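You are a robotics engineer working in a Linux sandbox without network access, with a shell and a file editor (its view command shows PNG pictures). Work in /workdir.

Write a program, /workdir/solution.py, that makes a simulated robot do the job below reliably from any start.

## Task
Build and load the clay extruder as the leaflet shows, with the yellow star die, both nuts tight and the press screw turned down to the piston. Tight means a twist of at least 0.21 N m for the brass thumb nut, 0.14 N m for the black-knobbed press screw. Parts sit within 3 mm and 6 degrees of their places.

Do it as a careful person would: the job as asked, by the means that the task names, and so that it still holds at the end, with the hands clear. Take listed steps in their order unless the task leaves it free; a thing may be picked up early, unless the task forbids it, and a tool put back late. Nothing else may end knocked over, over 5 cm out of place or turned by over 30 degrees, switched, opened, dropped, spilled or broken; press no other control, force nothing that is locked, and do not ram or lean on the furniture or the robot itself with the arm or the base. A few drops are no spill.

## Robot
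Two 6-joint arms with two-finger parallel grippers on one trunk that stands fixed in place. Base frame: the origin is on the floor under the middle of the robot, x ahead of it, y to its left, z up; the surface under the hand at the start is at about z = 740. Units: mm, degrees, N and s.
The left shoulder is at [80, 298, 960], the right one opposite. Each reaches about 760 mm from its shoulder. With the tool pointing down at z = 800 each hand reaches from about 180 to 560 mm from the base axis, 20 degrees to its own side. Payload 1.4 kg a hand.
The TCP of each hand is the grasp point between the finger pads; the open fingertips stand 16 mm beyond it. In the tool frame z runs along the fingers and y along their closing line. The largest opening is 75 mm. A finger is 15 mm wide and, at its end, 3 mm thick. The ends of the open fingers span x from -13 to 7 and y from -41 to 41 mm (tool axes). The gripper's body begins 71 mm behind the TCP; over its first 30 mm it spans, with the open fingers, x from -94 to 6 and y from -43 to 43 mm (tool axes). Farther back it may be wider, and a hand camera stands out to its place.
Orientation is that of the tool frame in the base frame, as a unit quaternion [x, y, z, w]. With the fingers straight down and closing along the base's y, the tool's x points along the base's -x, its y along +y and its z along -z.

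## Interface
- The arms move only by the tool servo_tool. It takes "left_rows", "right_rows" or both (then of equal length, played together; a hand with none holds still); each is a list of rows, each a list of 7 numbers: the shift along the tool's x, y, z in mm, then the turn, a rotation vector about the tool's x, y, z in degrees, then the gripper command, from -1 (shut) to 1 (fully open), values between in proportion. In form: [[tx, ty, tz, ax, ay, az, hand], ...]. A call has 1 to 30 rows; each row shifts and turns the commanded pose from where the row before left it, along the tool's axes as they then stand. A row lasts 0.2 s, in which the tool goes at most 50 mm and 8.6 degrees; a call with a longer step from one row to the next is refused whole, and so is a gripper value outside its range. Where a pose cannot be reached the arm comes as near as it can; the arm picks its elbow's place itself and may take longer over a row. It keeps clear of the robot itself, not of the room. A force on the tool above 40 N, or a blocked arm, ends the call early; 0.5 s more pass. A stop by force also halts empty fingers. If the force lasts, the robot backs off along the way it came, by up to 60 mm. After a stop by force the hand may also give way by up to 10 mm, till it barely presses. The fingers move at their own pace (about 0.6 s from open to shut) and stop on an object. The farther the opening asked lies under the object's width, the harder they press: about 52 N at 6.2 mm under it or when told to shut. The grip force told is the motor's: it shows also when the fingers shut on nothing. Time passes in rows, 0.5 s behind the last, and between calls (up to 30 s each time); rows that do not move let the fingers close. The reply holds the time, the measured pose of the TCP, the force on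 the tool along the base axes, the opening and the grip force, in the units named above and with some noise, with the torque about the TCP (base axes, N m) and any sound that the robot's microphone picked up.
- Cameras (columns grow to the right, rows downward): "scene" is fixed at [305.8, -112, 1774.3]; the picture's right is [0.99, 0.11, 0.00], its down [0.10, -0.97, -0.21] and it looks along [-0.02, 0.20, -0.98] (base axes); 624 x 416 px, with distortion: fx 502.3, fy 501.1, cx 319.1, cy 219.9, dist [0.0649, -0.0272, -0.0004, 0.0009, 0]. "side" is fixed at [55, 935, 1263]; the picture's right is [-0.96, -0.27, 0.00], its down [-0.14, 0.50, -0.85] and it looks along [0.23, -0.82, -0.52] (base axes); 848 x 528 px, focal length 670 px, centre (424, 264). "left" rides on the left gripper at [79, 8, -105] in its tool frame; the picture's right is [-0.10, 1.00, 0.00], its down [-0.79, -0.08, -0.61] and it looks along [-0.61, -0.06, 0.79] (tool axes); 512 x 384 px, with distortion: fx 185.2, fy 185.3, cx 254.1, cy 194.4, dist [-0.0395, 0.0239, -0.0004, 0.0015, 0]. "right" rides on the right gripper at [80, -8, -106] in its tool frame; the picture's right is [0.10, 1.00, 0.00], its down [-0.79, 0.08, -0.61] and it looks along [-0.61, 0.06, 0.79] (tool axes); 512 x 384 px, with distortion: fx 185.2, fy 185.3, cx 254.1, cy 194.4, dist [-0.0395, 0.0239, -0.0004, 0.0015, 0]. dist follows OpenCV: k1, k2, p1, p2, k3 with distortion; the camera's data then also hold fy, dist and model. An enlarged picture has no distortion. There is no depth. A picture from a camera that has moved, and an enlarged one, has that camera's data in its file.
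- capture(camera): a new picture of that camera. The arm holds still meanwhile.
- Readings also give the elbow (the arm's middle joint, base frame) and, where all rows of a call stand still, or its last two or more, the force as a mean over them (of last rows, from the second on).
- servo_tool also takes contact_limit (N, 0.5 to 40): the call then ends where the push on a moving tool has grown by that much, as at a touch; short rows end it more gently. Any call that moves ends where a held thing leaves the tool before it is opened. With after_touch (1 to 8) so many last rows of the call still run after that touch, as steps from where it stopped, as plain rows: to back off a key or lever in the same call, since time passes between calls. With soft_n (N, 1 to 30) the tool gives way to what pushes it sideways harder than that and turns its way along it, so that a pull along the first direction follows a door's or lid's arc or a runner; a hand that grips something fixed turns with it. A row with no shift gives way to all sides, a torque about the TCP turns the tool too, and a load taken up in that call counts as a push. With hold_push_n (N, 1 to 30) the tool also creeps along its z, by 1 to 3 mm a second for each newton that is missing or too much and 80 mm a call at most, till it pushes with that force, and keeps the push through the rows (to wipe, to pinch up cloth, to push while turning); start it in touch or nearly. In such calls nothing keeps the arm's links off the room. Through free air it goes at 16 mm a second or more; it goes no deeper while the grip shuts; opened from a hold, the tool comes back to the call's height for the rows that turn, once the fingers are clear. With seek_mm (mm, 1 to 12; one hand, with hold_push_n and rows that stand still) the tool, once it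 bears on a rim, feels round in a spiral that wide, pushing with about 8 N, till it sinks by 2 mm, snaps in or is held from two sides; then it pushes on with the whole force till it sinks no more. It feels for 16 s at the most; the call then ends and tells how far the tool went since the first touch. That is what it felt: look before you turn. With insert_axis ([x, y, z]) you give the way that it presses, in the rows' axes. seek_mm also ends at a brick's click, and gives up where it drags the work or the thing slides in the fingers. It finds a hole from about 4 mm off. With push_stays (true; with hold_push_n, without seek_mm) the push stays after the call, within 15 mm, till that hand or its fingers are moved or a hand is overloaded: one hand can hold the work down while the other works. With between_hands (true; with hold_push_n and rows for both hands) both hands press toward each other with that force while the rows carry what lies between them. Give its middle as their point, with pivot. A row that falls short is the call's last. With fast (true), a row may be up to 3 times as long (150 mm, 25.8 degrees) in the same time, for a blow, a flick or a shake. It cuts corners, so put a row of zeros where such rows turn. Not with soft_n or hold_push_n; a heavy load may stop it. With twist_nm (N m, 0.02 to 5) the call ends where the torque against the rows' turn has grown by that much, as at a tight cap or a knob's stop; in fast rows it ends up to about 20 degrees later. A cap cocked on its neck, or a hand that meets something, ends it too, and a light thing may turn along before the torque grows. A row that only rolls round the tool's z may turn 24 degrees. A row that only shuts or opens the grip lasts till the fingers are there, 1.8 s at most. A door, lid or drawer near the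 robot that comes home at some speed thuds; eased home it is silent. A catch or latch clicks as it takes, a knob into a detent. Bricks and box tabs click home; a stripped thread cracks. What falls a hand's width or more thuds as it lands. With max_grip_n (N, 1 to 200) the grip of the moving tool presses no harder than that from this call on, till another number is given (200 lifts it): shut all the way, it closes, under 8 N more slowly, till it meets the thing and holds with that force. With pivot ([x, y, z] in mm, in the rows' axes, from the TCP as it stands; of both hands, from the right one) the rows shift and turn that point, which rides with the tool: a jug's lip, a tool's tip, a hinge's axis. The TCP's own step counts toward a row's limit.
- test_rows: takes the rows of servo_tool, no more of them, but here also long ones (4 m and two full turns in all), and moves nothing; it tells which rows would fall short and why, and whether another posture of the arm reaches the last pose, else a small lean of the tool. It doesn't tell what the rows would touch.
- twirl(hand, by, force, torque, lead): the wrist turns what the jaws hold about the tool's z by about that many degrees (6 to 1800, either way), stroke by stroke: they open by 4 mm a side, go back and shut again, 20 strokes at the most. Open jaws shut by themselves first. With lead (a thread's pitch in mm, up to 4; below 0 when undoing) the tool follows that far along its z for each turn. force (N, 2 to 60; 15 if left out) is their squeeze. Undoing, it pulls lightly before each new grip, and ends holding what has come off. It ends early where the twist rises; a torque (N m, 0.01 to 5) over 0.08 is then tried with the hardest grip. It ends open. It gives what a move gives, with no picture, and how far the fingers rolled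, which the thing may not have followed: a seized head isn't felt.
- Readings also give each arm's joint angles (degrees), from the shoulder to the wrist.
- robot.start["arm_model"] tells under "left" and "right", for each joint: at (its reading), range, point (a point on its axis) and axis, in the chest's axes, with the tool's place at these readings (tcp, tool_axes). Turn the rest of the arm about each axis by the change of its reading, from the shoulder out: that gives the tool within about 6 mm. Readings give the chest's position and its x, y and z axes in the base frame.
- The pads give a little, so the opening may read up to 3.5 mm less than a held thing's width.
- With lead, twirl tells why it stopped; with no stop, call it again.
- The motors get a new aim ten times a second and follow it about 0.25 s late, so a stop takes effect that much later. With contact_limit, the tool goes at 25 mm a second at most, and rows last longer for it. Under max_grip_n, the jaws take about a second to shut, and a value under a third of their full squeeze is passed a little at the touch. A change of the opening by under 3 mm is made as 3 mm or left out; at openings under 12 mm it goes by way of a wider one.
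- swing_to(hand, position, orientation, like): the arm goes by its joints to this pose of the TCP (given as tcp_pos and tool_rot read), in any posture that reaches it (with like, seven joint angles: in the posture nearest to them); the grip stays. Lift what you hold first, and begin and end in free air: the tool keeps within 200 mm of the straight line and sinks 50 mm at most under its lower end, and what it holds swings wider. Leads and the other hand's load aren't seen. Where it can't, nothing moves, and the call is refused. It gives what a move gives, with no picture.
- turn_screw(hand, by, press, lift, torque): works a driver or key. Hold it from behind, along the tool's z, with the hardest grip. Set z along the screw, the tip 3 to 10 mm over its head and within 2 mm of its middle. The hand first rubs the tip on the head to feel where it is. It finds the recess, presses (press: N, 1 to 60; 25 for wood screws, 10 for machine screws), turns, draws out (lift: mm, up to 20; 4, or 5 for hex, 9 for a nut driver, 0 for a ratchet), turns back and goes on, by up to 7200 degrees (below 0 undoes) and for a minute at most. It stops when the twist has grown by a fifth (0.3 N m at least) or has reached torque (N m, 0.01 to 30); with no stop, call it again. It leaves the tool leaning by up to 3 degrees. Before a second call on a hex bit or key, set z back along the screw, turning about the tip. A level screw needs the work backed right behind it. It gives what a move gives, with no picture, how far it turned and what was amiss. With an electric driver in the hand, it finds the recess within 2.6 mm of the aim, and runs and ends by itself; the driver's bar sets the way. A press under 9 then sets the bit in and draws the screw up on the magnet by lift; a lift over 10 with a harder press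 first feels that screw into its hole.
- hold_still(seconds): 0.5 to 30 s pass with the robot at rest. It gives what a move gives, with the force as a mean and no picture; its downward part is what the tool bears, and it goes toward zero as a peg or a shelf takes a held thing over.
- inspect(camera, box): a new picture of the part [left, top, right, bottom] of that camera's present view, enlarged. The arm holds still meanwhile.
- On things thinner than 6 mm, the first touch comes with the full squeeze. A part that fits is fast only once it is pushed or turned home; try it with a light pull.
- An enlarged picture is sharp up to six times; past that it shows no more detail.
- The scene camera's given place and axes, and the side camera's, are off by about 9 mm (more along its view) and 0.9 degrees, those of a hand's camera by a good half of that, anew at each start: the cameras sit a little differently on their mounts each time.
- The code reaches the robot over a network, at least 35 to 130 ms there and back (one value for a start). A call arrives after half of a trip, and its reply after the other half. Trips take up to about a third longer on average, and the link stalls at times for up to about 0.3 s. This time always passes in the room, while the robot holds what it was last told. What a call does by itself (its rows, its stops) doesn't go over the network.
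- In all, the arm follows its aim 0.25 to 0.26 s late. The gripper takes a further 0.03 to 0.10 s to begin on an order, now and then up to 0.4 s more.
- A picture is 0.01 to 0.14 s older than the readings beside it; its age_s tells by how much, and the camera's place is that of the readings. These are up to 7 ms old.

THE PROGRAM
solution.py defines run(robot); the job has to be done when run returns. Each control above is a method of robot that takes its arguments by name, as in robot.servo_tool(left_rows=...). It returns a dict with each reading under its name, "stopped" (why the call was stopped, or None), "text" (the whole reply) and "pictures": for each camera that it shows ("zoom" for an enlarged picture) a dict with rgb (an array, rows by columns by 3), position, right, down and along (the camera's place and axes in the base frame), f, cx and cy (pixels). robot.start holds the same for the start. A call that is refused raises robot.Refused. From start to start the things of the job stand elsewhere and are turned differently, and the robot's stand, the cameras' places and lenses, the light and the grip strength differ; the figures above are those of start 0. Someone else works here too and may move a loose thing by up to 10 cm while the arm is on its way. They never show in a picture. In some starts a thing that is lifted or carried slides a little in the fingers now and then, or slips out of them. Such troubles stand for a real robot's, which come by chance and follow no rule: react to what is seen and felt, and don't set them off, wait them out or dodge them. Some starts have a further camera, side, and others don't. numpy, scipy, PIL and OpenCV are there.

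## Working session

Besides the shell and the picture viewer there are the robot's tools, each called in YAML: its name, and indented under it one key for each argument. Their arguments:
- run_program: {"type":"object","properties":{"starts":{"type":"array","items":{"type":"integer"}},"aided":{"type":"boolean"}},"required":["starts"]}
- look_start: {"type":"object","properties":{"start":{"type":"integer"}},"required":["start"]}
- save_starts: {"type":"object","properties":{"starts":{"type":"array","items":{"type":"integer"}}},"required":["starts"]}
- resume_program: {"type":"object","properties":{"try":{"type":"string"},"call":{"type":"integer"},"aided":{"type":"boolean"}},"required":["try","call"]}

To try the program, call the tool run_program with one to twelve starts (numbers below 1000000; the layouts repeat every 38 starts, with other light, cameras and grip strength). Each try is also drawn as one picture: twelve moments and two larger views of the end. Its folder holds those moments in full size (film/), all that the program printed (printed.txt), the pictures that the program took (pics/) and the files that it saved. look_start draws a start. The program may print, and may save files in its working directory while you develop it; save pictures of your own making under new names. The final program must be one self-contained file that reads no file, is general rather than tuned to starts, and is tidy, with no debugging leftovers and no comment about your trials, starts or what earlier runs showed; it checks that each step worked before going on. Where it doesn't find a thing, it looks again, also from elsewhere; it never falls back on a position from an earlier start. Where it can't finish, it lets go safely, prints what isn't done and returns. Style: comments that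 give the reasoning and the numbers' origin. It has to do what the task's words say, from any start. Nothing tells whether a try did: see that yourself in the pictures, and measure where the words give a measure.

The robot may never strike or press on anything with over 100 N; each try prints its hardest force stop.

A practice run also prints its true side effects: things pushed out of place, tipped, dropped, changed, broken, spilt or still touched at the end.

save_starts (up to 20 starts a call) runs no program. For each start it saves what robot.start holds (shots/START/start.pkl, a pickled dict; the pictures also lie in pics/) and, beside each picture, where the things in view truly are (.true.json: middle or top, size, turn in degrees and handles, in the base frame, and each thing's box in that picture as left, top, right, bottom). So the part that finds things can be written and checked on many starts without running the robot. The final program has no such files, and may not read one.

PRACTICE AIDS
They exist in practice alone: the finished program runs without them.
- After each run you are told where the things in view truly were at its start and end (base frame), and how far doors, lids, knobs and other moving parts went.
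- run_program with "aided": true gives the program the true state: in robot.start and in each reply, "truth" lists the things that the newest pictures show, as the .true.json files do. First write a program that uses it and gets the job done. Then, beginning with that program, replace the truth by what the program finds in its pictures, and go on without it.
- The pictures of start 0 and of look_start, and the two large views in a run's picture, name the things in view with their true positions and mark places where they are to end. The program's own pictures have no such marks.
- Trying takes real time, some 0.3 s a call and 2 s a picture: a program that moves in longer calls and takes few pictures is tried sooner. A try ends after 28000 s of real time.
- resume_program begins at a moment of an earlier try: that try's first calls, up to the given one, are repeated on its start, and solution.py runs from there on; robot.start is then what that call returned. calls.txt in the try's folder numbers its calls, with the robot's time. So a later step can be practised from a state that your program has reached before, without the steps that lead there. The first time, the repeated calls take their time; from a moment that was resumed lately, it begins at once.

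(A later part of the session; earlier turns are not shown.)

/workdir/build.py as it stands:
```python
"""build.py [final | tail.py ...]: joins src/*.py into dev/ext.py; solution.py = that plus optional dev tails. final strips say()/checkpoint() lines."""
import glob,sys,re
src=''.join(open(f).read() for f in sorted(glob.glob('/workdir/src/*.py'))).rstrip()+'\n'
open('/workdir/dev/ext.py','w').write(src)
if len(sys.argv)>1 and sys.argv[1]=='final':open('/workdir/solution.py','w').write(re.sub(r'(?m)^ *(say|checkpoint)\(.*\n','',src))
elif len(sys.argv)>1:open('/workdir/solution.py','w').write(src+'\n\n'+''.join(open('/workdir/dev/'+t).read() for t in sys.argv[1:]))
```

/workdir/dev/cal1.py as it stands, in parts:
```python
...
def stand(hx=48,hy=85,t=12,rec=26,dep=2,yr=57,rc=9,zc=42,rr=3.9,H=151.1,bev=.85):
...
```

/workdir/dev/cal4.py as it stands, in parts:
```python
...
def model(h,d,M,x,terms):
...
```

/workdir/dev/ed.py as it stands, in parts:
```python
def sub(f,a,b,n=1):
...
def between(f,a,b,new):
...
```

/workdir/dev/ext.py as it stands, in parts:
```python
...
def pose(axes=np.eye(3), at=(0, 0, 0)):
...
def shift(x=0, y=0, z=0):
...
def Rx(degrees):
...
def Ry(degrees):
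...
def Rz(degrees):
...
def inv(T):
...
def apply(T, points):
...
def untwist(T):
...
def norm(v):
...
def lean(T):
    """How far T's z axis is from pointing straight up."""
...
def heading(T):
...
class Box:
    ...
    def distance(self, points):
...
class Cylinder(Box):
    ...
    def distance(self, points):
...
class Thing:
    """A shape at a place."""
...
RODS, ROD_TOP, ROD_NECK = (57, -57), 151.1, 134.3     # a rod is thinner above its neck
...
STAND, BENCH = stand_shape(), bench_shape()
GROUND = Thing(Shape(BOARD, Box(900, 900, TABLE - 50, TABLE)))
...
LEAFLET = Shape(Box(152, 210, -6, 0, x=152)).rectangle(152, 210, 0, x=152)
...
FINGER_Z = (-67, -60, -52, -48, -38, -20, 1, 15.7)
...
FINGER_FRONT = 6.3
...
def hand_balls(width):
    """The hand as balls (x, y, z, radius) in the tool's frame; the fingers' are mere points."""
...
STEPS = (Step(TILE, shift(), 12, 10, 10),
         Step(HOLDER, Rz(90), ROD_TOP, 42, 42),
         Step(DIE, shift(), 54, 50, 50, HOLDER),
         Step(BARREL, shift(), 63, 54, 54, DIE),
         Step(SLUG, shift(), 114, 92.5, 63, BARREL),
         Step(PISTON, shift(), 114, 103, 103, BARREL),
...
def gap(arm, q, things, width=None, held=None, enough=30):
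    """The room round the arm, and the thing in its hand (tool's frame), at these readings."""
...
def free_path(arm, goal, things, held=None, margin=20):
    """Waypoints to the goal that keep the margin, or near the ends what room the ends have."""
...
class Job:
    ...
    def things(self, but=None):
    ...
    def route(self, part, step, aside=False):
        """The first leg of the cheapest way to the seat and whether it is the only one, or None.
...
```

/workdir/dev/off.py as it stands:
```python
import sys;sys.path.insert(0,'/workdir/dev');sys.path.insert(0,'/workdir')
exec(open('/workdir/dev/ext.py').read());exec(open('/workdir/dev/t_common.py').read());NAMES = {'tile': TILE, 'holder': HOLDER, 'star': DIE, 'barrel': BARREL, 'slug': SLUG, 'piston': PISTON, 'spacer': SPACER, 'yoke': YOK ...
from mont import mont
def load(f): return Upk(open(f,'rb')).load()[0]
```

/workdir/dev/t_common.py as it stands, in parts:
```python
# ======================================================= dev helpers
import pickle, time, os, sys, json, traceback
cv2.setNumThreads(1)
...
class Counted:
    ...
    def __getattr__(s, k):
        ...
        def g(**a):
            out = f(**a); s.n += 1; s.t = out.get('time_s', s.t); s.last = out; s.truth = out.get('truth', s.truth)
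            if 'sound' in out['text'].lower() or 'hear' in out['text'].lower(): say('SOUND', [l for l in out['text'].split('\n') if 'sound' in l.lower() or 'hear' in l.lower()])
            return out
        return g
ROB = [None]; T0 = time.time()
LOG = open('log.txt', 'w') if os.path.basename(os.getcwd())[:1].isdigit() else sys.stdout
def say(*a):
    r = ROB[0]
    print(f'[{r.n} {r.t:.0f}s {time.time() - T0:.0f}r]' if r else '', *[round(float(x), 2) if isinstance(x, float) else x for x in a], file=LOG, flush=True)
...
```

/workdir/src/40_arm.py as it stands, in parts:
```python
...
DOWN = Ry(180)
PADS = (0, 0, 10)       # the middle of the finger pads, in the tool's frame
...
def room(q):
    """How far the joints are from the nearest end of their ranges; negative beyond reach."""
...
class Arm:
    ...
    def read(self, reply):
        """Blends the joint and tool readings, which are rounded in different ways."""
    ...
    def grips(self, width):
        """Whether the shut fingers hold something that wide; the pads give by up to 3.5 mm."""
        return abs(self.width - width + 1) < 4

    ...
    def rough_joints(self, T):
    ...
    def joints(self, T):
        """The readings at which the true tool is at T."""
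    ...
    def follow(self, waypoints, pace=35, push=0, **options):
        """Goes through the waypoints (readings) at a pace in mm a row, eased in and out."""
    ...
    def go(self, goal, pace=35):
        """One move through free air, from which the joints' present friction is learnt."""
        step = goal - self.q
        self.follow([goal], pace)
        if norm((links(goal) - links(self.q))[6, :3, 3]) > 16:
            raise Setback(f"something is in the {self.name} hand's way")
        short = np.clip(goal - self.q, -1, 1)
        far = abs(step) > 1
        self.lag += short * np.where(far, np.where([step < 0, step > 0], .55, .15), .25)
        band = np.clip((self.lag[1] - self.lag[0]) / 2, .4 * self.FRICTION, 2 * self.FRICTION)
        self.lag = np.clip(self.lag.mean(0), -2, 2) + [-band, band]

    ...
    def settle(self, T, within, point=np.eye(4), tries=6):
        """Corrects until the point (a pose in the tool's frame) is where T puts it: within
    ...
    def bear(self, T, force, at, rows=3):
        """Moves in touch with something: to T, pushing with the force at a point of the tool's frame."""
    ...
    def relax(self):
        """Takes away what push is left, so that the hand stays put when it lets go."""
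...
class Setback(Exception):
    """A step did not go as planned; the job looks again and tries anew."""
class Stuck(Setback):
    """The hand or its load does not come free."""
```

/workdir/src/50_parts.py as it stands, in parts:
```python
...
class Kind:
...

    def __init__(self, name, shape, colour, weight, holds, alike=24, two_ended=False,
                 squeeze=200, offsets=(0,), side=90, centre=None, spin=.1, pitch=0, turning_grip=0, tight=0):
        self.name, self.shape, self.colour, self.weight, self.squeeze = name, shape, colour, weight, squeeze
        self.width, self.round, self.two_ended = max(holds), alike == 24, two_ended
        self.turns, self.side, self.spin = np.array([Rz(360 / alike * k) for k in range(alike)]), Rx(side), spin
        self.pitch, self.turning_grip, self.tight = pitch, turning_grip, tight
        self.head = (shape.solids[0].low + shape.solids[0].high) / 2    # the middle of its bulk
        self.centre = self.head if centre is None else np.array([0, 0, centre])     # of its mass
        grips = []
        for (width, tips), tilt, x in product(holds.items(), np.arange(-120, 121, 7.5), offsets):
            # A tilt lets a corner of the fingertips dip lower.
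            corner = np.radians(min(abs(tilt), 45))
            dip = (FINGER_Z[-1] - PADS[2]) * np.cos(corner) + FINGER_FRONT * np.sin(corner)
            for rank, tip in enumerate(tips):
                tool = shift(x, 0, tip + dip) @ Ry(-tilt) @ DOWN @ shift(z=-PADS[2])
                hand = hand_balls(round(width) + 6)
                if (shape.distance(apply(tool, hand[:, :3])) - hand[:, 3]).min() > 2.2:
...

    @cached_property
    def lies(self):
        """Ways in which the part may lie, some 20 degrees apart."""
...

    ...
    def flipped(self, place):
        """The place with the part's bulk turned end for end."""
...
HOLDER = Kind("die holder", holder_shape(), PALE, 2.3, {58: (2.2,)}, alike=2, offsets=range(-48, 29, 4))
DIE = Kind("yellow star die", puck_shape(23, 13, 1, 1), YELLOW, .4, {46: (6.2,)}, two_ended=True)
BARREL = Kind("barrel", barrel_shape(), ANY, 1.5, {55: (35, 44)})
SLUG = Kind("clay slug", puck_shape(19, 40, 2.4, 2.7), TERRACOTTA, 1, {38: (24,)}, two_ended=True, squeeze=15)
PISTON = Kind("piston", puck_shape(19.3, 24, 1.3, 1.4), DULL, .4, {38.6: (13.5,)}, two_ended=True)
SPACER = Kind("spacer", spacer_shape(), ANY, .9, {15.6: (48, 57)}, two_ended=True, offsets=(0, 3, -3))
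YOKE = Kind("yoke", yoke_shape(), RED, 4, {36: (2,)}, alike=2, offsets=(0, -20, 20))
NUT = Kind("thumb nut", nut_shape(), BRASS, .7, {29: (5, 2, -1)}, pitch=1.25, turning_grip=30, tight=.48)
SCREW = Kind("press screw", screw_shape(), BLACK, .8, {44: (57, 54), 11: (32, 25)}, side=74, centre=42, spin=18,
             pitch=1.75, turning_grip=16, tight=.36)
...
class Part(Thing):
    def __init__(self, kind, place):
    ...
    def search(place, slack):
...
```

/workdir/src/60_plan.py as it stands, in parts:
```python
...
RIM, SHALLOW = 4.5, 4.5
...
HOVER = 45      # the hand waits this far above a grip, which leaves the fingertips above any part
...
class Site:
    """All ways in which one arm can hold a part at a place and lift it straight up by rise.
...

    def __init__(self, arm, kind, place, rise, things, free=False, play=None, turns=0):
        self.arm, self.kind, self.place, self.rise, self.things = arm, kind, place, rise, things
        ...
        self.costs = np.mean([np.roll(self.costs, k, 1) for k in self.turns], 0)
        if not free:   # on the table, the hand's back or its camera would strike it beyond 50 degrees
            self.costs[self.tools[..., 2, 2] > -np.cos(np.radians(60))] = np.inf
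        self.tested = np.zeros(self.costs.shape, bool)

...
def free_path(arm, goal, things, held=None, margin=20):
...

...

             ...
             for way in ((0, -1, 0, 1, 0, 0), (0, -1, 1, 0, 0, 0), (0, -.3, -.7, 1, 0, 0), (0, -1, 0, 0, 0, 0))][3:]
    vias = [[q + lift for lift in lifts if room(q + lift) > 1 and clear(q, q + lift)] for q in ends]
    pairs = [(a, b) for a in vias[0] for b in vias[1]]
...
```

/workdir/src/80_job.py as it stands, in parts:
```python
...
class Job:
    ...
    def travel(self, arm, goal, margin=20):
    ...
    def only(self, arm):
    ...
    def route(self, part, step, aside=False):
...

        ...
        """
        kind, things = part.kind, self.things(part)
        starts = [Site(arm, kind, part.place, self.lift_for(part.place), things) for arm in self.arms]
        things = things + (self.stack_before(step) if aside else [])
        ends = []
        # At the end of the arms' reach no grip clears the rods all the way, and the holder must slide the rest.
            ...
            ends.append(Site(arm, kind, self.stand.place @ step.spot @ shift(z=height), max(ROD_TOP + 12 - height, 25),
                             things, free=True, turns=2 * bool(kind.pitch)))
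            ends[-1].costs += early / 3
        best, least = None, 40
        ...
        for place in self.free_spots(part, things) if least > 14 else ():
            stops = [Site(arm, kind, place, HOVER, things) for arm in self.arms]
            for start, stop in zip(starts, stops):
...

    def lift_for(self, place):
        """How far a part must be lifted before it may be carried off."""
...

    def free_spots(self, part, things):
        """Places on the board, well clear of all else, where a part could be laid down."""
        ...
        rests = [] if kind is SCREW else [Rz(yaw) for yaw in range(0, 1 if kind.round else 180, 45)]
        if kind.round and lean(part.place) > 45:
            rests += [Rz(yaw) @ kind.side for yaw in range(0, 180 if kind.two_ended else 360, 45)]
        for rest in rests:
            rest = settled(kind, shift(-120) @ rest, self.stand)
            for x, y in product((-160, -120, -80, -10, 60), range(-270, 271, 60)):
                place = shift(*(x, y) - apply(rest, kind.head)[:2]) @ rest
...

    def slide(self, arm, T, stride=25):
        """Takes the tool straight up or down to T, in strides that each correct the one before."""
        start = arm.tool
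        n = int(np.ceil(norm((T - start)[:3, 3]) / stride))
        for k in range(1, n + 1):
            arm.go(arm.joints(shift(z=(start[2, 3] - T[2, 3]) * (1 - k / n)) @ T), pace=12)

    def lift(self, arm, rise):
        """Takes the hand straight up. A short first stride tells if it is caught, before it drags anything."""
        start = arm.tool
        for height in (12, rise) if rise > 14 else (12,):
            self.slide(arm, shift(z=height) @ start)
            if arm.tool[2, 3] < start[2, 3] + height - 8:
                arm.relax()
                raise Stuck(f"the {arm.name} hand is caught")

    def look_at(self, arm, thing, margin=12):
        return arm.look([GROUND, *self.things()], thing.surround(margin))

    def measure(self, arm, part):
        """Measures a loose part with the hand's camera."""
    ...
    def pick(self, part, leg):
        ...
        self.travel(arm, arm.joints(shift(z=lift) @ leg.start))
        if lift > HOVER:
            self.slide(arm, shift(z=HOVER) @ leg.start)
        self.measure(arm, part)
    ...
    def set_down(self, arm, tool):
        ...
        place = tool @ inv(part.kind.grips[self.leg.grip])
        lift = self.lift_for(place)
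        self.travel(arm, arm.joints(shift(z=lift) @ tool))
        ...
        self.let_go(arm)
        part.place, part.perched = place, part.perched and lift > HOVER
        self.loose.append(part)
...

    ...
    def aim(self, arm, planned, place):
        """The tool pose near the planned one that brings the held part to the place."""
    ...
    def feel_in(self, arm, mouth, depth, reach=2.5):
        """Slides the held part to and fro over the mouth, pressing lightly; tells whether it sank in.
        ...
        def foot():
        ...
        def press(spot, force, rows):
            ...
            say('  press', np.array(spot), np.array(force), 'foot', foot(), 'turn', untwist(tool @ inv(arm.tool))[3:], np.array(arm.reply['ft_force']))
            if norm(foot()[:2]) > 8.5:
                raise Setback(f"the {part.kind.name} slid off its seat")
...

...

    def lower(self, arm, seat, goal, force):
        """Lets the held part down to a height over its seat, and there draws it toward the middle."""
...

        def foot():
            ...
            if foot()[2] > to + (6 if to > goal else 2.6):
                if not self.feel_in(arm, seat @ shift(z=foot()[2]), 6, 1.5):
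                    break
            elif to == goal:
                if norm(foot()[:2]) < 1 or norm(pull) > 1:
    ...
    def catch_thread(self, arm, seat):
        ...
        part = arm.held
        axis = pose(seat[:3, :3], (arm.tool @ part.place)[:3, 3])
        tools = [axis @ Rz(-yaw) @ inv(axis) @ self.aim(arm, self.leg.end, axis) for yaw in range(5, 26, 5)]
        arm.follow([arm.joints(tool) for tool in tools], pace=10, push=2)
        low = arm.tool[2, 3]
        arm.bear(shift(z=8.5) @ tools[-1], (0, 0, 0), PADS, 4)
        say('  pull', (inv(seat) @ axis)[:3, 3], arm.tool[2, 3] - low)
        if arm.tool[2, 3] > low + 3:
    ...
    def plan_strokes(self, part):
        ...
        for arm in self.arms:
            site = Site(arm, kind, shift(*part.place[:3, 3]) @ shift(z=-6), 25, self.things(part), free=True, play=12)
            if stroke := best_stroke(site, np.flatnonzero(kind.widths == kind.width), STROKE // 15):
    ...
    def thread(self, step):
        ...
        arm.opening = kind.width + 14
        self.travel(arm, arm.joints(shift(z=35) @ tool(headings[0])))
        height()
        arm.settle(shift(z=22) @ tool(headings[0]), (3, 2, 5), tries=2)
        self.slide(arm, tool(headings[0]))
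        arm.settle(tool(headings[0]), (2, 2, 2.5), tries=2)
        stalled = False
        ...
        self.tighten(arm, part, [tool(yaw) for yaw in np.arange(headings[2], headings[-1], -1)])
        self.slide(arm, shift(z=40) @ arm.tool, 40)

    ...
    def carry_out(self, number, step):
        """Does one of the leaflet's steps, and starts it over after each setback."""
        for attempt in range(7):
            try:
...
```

```bash
cd /workdir && cp -r src /tmp/src_028 && cat > /tmp/e.py <<'E'
exec(open('/workdir/dev/ed.py').read())
J='/workdir/src/80_job.py'; P='/workdir/src/50_parts.py'; L='/workdir/src/60_plan.py'; A='/workdir/src/40_arm.py'
sub(A,'return abs(self.width - width + 1) < 4','return -3.5 < self.width - width < 2')
sub(A,'''            raise Setback(f"something is in the {self.name} hand's way")''','''            say('   BLOCKED goal', goal, 'q', self.q, 'command', self.command, 'lag', self.lag.ravel())
            raise Setback(f"something is in the {self.name} hand's way")''')
# ---- grips
between(P,'    def __init__(self, name, shape','    @cached_property\n    def lies','''    def __init__(self, name, shape, colour, weight, holds, ends=None, alike=24, two_ended=False,
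                 squeeze=200, offsets=(0,), side=90, centre=None, spin=.1, pitch=0, turning_grip=0, tight=0):
        self.name, self.shape, self.colour, self.weight, self.squeeze = name, shape, colour, weight, squeeze
        self.width, self.round, self.two_ended = max(holds), alike == 24, two_ended
        self.turns, self.side, self.spin = np.array([Rz(360 / alike * k) for k in range(alike)]), Rx(side), spin
        self.pitch, self.turning_grip, self.tight = pitch, turning_grip, tight
        self.head = (shape.solids[0].low + shape.solids[0].high) / 2    # the middle of its bulk
        self.centre = self.head if centre is None else np.array([0, 0, centre])     # of its mass
        pads = []
        for (width, tips), tilt, x in product(holds.items(), np.arange(-120, 121, 7.5), offsets):
            # A tilt lets a corner of the fingertips dip lower.
            corner = np.radians(min(abs(tilt), 45))
            dip = (FINGER_Z[-1] - PADS[2]) * np.cos(corner) + FINGER_FRONT * np.sin(corner)
            for rank, tip in enumerate(tips):
                at, cost = shift(x, 0, tip + dip) @ Ry(-tilt) @ DOWN, rank + abs(x) / (2 if self.round else 20)
                pads.append((at, width, cost))
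                if not two_ended and abs(tilt) <= 60:       # for a part that lies upside down
                    pads.append((self.flipped(np.eye(4)) @ at if width == self.width else at @ DOWN, width, cost + 2))
        if ends:
            pads += [(shift(0, ends[1], self.head[2]) @ Rx(90) @ Rz(yaw), ends[0], 5) for yaw in (0, 180)]
        grips = []
        for at, width, cost in pads:
            tool, hand = at @ shift(z=-PADS[2]), hand_balls(round(width) + 6)
            if ((shape.distance(apply(tool, hand[:, :3])) - hand[:, 3]).min() > 2.2
                    and shape.distance(apply(at, [(0, 0, 2)]))[0] < 1):
                grips.append((tool, width, cost))
        self.grips, self.widths, self.grip_costs = map(np.array, zip(*grips))

''')
sub(P,"{46: (6.2,)}, two_ended","{46: (6.2,)}, (13, 14), two_ended")
sub(P,"{55: (35, 44)})","{55: (35, 44)}, (60, 22))")
sub(P,"{38: (24,)}, two_ended","{38: (24,)}, (40, 4), two_ended")
sub(P,"{38.6: (13.5,)}, two_ended","{38.6: (13.5,)}, (24, 4), two_ended")
sub(P,"{29: (5, 2, -1)}, pitch","{29: (5, 2, -1, 7.5)}, (10, 15), pitch")
sub(P,"11: (32, 25)}, side","11: (32, 25)}, (14.3, 18.5), side")
# ---- sites
sub(L,"free=False, play=None, turns=0):","free=False, play=None, turns=0, slant=60):")
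sub(L,'''        if not free:   # on the table, the hand's back or its camera would strike it beyond 50 degrees
            self.costs[self.tools[..., 2, 2] > -np.cos(np.radians(60))] = np.inf
''','''        tilts = np.degrees(np.arccos(np.clip(-self.tools[..., 2, 2], -1, 1)))
        self.costs += (tilts / slant) ** 2
        self.costs[tilts > (100 if free else 61)] = np.inf      # beyond that, the hand's back strikes the table
''')
sub(L,'''    vias = [[q + lift''','''    lifts += list(np.random.default_rng(0).normal(size=(24, 6)) * (6, 15, 15, 15, 10, 10))
    vias = [[q + lift''')
sub(J,"free=True, turns=2 * bool(kind.pitch)))","free=True, turns=2 * bool(kind.pitch), slant=30))")
sub(J,"free=True, play=12)","free=True, play=12,\n                        slant=42)")
sub(J,"ends[-1].costs += early / 3","ends[-1].costs += early / 2")
between(J,'    def slide(self','    def look_at','''    def slide(self, arm, T, stride=25):
        """Takes the tool straight up or down to T, in strides that each correct the one before.
        A way up ends with the arm's reach. Returns by how much the tool stays below its goal."""
        start = arm.tool
        while T[2, 3] > start[2, 3] and room(arm.rough_joints(T)) < 3:
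            T = shift(z=-3) @ T
        n = int(np.ceil(norm((T - start)[:3, 3]) / stride))
        for k in range(1, n + 1):
            arm.go(arm.joints(shift(z=(start[2, 3] - T[2, 3]) * (1 - k / n)) @ T), pace=12)
        return T[2, 3] - arm.tool[2, 3]

    def lift(self, arm, rise):
        """Takes the hand straight up. A short first stride tells if it is caught, before it drags anything."""
        start = arm.tool
        for height in (12, rise) if rise > 14 else (12,):
            if all(self.slide(arm, shift(z=height) @ start) > 8 for _ in range(2)):
                arm.relax()
                raise Stuck(f"the {arm.name} hand is caught")

''')
# ---- feeling in
between(J,"            if norm(foot()[:2]) > 8.5:","    def lower(",'''            if norm(foot()[:2]) > (8.5 if part.kind in (SPACER, NUT) else 13):
                raise Setback(f"the {part.kind.name} slid off its seat")
            return foot()[2]

        if depth < SHALLOW:
            sunk = max(press((-RIM, 0, -5), (0, 0, 0), 5), -1.5) - .55 * depth
        else:
            sunk = -3
            if foot()[2] < sunk or press((0, 0, -6.5), (0, 0, 0), 5) < sunk:
                return True
        drag, way = (.6, 1) if depth < SHALLOW else (.3, -np.sign(foot()[0]))
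        for sweep, side in enumerate(np.array((0, 1, 1, -1, -1, 2, 2, -2, -2, 0)) * reach / 3):
            end = reach * min(1 + sweep / 4, 1.6)
            for push in range(4):
                x, y, _ = foot()
                if press((way * end, 1.6 * side - .6 * y, -1), (way * drag, 0, -2.5), 3 if push else 5) < sunk:
                    return True
                if way * foot()[0] > .5 * end or drag == 3:
                    break
                drag = min(drag + (.15 if way * (foot()[0] - x) > 2.5 else .5), 3)     # once sliding, it runs on
            drag, way = .65 * drag + .25, -way
        return False

''')
sub(J,'''                if not self.feel_in(arm, seat @ shift(z=foot()[2]), 6, 1.5):
                    break
''','''                if not self.feel_in(arm, seat @ shift(z=max(foot()[2], goal + 5.6)), 6, 1.5):
                    if foot()[2] < goal + 5:    # perhaps it has only slid in the fingers; a look will tell
                        return
                    break
''')
sub(J,'''        axis = pose(seat[:3, :3], (arm.tool @ part.place)[:3, 3])
        tools = [axis @ Rz(-yaw) @ inv(axis) @ self.aim(arm, self.leg.end, axis) for yaw in range(5, 26, 5)]
        arm.follow([arm.joints(tool) for tool in tools], pace=10, push=2)
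''','''        axis = seat @ shift(z=(inv(seat) @ arm.tool @ part.place)[2, 3])
        tools = [axis @ Rz(-yaw) @ inv(axis) @ self.aim(arm, self.leg.end, axis) for yaw in range(0, 26, 5)]
        arm.bear(tools[0], (0, 0, -2.5), part.place[:3, 3], 4)
        say('  centred', (inv(seat) @ arm.tool @ part.place)[:3, 3])
        arm.follow([arm.joints(tool) for tool in tools[1:]], pace=10, push=2)
''')
sub(J,"say('  pull', (inv(seat) @ axis)[:3, 3], arm.tool[2, 3] - low)","say('  pull', (inv(seat) @ axis)[:3, 3], (inv(seat) @ arm.tool @ part.place)[:3, 3], arm.tool[2, 3] - low)")
sub(J,'''        self.travel(arm, arm.joints(shift(z=35) @ tool(headings[0])))
        height()
        arm.settle(shift(z=22) @ tool(headings[0]), (3, 2, 5), tries=2)
        self.slide(arm, tool(headings[0]))
''','''        self.travel(arm, arm.joints(tool(headings[0]) @ shift(z=-42)))
        height()
        arm.settle(tool(headings[0]) @ shift(z=-25), (3, 2, 5), tries=2)
        arm.go(arm.joints(tool(headings[0])), pace=12)
''')
sub(J,"        self.slide(arm, shift(z=40) @ arm.tool, 40)","        arm.go(arm.joints(arm.tool @ shift(z=-42)), pace=12)")
sub(J,"for attempt in range(7):","for attempt in range(10):")
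# ---- relay rests
sub(J,'''        if kind.round and lean(part.place) > 45:
            rests += [Rz(yaw) @ kind.side for yaw in range(0, 180 if kind.two_ended else 360, 45)]
''','''        if kind.round and lean(part.place) > 45:
            rests += [Rz(yaw) @ kind.side for yaw in range(0, 180 if kind.two_ended else 360, 45)]
        if kind in (HOLDER, YOKE) and lean(part.place) > 135:       # it is turned over by way of its end
            rests = [Rz(yaw) @ Ry(90) for yaw in range(0, 360, 45)]
''')
between(J,'    def lift_for(','    def free_spots','''    def over_stand(self, place):
        return (abs(apply(inv(self.stand.place), place[:3, 3])[:2]) < STAND.high[:2] + 5).all()

    def lift_for(self, kind, place):
        """How far a part must be lifted before it may be carried off, or the hand to be clear of it."""
        heights = apply(place, kind.shape.corners)[:, 2]
        return max(HOVER, np.ptp(heights) - 60, (ROD_TOP + 10 - heights.min()) * self.over_stand(place))

''')
sub(J,"self.lift_for(part.place), things)","self.lift_for(kind, part.place), things)")
sub(J,"stops = [Site(arm, kind, place, HOVER, things)","stops = [Site(arm, kind, place, self.lift_for(kind, place), things)")
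sub(J,'''self.lift_for(part.place)
        self.only(arm)
        arm.opening = min(75, width + (24 if lift == HOVER else 7))''','''self.lift_for(kind, part.place)
        self.only(arm)
        arm.opening = min(75, width + (7 if self.over_stand(part.place) else 24))''')
sub(J,"        if lift > HOVER:\n            self.slide(arm, shift(z=HOVER) @ leg.start)","        if self.over_stand(part.place):\n            self.slide(arm, shift(z=HOVER) @ leg.start)")
sub(J,"lift = self.lift_for(place)","lift = self.lift_for(part.kind, place)")
sub(J,"part.perched and lift > HOVER","part.perched and self.over_stand(place)")
sub('/workdir/dev/t_common.py',"            return out\n","""            for l in out['text'].split('\\n'):
                key = re.sub(r'[-\\d., ]+', '', l)
                if key not in SEEN and s.n > 20 and ':' not in l[:22] or re.search('short|reach|limit|posture', l): say('   TEXT', l[:200])
                SEEN.add(key)
            return out
""")
sub('/workdir/dev/t_common.py',"import pickle,","SEEN = set()\nimport re, pickle,")
E
python3 /tmp/e.py && python3 build.py && time python3 dev/tplan.py 2>&1 | cut -c1-330
```

```text
{'white tile': 25, 'die holder': 811, 'yellow star die': 21, 'barrel': 102, 'clay slug': 35, 'piston': 35, 'spacer': 198, 'yoke': 117, 'thumb nut': 189, 'press screw': 153}
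0 [387. 126.] 
1 [467.  21.] 
2 [465. 142.] 
3 [452. 104.] screw r c2 w11 t120 ->[-164.   46.] l74 2s | screw l c2 w44 t30 0s
4 [408.  64.] screw r c2 w44 t-82 ->[-160. -208.] l74 2s | screw r c3 w44 t30 0s
5 [528.  59.] yoke r c1 w36 t0 ->[-120. -270.] l0 0s | yoke l c4 w36 t38 0s | screw r c2 w11 t105 ->[-164.  106.] l74 2s | screw l c3 w44 t38 0s
6 [530.  51.] holder l c11 w58 t38 1s | yoke r c1 w36 t8 ->[-120. -270.] l0 0s | yoke l c4 w36 t38 0s
7 [533.  45.] holder l c16 w58 t-37 1s
10 [430. -44.] screw r c2 w11 t105 ->[-164.  226.] l74 2s | screw l c2 w44 t30 0s
11 [494.  73.] HEMMED press screw 1
13 [427.  12.] 
14 [509. 116.] screw r c12 w44 t97 0s
15 [414.  20.] nut r c0 w29 t97 ->[-167. -277.] l90 5s | nut r c4 w29 t53 0s | screw l c3 w11 t105 ->[-160. -208.] l74 2s | screw r c2 w44 t30 0s
16 [530. 153.] 
18 [431. 209.] holder l c0 w58 t0 ->[-80. 270.] l0 2s | holder l c4 w58 t30 1s | screw r c12 w44 t97 0s
19 [436. 108.] holder l c0 w58 t0 ->[-80. 270.] l0 1s | holder l c4 w58 t30 1s
real	0m53.749s
user	0m53.576s
sys	0m0.284s
```

```bash
cd /workdir && cat > dev/tck.py <<'E'
"""routes from real checkpoints: tck.py RUN [starts]"""
exec(open('/workdir/dev/off.py').read())
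import glob
for d in sorted(glob.glob(f'/workdir/runs/{sys.argv[1]}_start*')):
    if sys.argv[2:] and d.split('start')[1] not in sys.argv[2:]: continue
    out=[]
    for f in sorted(glob.glob(d+'/ck_*.pkl'),key=lambda f:int(f.split('_')[-1][:-4])):
        job=load(f); n=len(job.built)-1
        if n>=12 or getattr(job,'done',0)!=n: continue
        step=STEPS[n]; k=step.kind; parts=[p for p in job.loose if p.kind is k]
        if not parts: continue
        part=min(parts, key=lambda part: norm(part.place[:3, 3] - step.spot[:3, 3]))
        for i in range(4):
            way=job.route(part,step)
            if not way: out.append(k.name+' FAIL'); break
            leg,direct=way; g=untwist(k.grips[leg.grip]@DOWN); arm=leg.arm; place=leg.end@inv(k.grips[leg.grip])
            arm.q=arm.rough_joints(shift(z=job.lift_for(k,part.place))@leg.start); t=time.process_time()
            try: np_=len(free_path(arm,arm.rough_joints(shift(z=max(45,(ROD_TOP+12-place[2,3])*direct))@leg.end),[GROUND,*job.things(part)],Thing(k.shape,inv(k.grips[leg.grip]))))
            except Setback: np_='NOPATH'
            if not direct or i or leg.cost>9 or np_=='NOPATH': out.append(f"{k.name.split()[-1]} {arm.name[0]} c{leg.cost:.0f} w{k.widths[leg.grip]:.0f} t{-g[4]:.0f} z{place[2,3]:.0f} p{np_} {time.process_time()-t:.0f}s")
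            if direct: break
            part.place=place
    print(d.split('/')[-1],' | '.join(out),flush=True)
E
python3 dev/tck.py 028
```

```text
028_start0 Traceback (most recent call last):
  File "/workdir/dev/tck.py", line 18, in <module>
    try: np_=len(free_path(arm,arm.rough_joints(shift(z=max(45,(ROD_TOP+12-place[2,3])*direct))@leg.end),[GROUND,*job.things(part)],Thing(k.shape,inv(k.grips[leg.grip]))))
                 ~~~~~~~~~^^^^^^^^^^^^^^^^^^^^^^^^^^^^^^^^^^^^^^^^^^^^^^^^^^^^^^^^^^^^^^^^^^^^^^^^^^^^^^^^^^^^^^^^^^^^^^^^^^^^^^^^^^^^^^^^^^^^^^^^^^^^^^^^^^^^^^^^^^^^^^^^
  File "<string>", line 1242, in free_path
  File "<string>", line 1235, in clear
ValueError: cannot convert float NaN to integer
```

```bash
cd /workdir && sed -i 's/max(45,(ROD_TOP+12-place\[2,3\])\*direct)/(max(25,ROD_TOP+12-place[2,3]) if direct else 45)/' dev/tck.py && python3 dev/tck.py 028 2>&1 | cut -c1-300
```

```text
028_start0 
028_start1 
028_start10 screw r c2 w11 t105 z4 p3 1s | screw l c2 w44 t30 z138 p3 1s
028_start11 
028_start14 press screw FAIL
028_start15 nut r c0 w29 t113 z14 p3 1s | nut l c4 w29 t53 z146 p3 1s
028_start16 
028_start18 holder l c0 w58 t0 z0 p1 0s | holder l c4 w58 t30 z42 p3 1s | screw r c5 w44 t105 z4 p3 1s | screw l c2 w44 t30 z138 p3 1s
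028_start2 
028_start3 
028_start5 holder l c9 w58 t-37 z42 p3 1s | yoke r c1 w36 t0 z0 p3 1s | yoke l c5 w36 t38 z128 p3 1s | screw r c2 w11 t105 z4 p3 2s | screw l c3 w44 t38 z139 p3 1s
028_start7 screw r c6 w11 t113 z4 p3 1s | screw l c2 w44 t38 z138 p3 1s
```

```bash
cd /workdir && cat > /tmp/a.py <<'E'
exec(open('/workdir/dev/off.py').read())
job=load('/workdir/runs/028_start14/ck_766.pkl'); p=job.loose[0]; k=p.kind
print(p.place[:3,2:].T, [(c.shape.low,c.shape.high,c.place[:3,3],heading(c.place)) for c in job.clutter if c.shape is LEAFLET], job.arms[1].model.shoulder[:3,3])
arm=job.arms[1]; s=Site(arm,k,p.place,45,job.things(p))
o=np.argsort(s.costs.ravel())[:14]
for i in o:
    g,t=np.unravel_index(i,s.costs.shape); q=s.low[g,t]
    print(k.widths[g],round(untwist(k.grips[g]@DOWN)[4]),s.costs[g,t].round(1),q.round(),s.high[g,t][2].round(),round(180-lean(s.tools[g,t])),[round(gap(arm,q,[th],s.widths[g]),1) for th in [GROUND]+job.clutter if gap(arm,q,[th],s.widths[g])<30])
print((s.costs<np.inf).sum(), {w:int((k.widths==w).sum()) for w in set(k.widths)})
E
python3 /tmp/a.py; python3 dev/mont.py 1 900 runs/028_start14/film/$(ls runs/028_start14/film | tail -1)
```

```text
[[   0.73   -0.62    0.28]
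 [ 129.61 -192.67   -8.02]] [(array([   0., -210.,   -6.]), array([304., 210.,   0.]), array([199.07, -29.56, -11.91]), np.float64(13.161479595703241))] [-464.3  -419.39  206.54]
11 -105 0.8 [ 18.  69. -33. -81.  -9. -57.] -34.0 43 [np.float64(0.4)]
44 -97 1.0 [ 11.  71. -32. -91.  11. -55.] -32.0 50 [np.float64(-3.8), np.float64(26.7)]
44 -113 1.0 [ 17.  70. -33. -86. -14. -56.] -34.0 49 [np.float64(0.4)]
44 -97 1.0 [ 10.  72. -33. -90.  11. -55.] -33.0 50 [np.float64(-2.9), np.float64(25.2)]
44 -113 1.0 [ 17.  70. -34. -85. -14. -56.] -35.0 49 [np.float64(1.3)]
11 -113 1.0 [ 20.  67. -25. -90. -16. -58.] -25.0 49 [np.float64(0.2)]
44 -105 1.1 [  12.   68.  -23. -102.    4.  -57.] -23.0 54 [np.float64(-3.1)]
44 -105 1.1 [  12.   68.  -22. -102.    4.  -57.] -22.0 54 [np.float64(-4.0)]
11 -105 1.1 [  15.   66.  -15. -107.    2.  -59.] -14.0 54 [np.float64(-0.9)]
44 -113 1.2 [  14.   67.  -16. -111.   -4.  -58.] -16.0 59 [np.float64(-3.3)]
44 -113 1.2 [  14.   66.  -16. -112.   -4.  -58.] -15.0 59 [np.float64(-4.1)]
11 -113 1.2 [  17.   65.  -10. -116.   -6.  -60.] -8.0 59 [np.float64(-12.2)]
44 -105 1.3 [ 15.  73. -43. -75.  -7. -55.] -45.0 43 [np.float64(0.6)]
44 0 1.3 [ 19.  69. -27. -95. -22. -56.] -27.0 55 [np.float64(-5.9)]
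38 {np.int64(11): 56, np.int64(44): 97}
```

View /tmp/m.png

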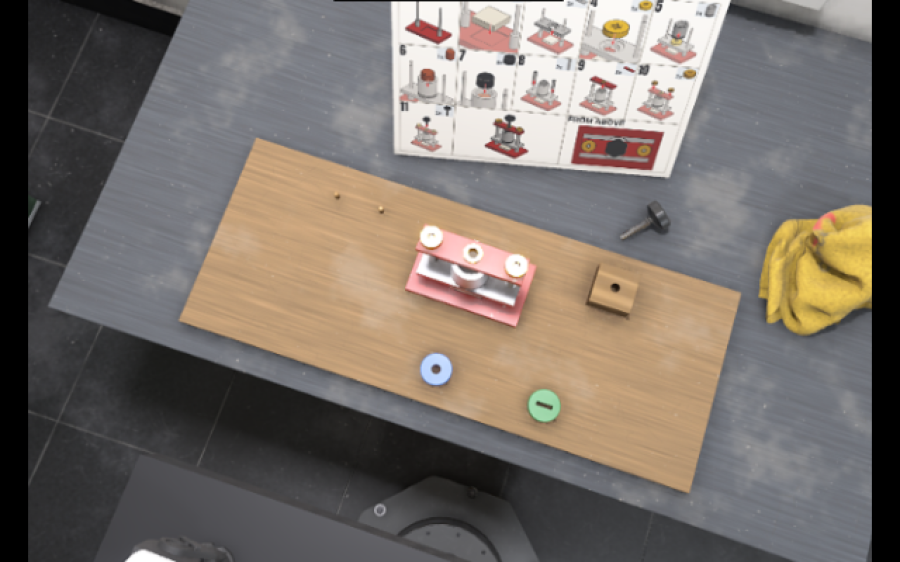

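```bash
cd /workdir && wc -l src/*.py
```

```text
    18 src/00_head.py
    84 src/10_poses.py
   257 src/20_shapes.py
   187 src/30_vision.py
   318 src/40_arm.py
    66 src/45_hand.py
   208 src/50_parts.py
   116 src/60_plan.py
   162 src/70_scene.py
   674 src/80_job.py
    13 src/90_run.py
  2103 total
```

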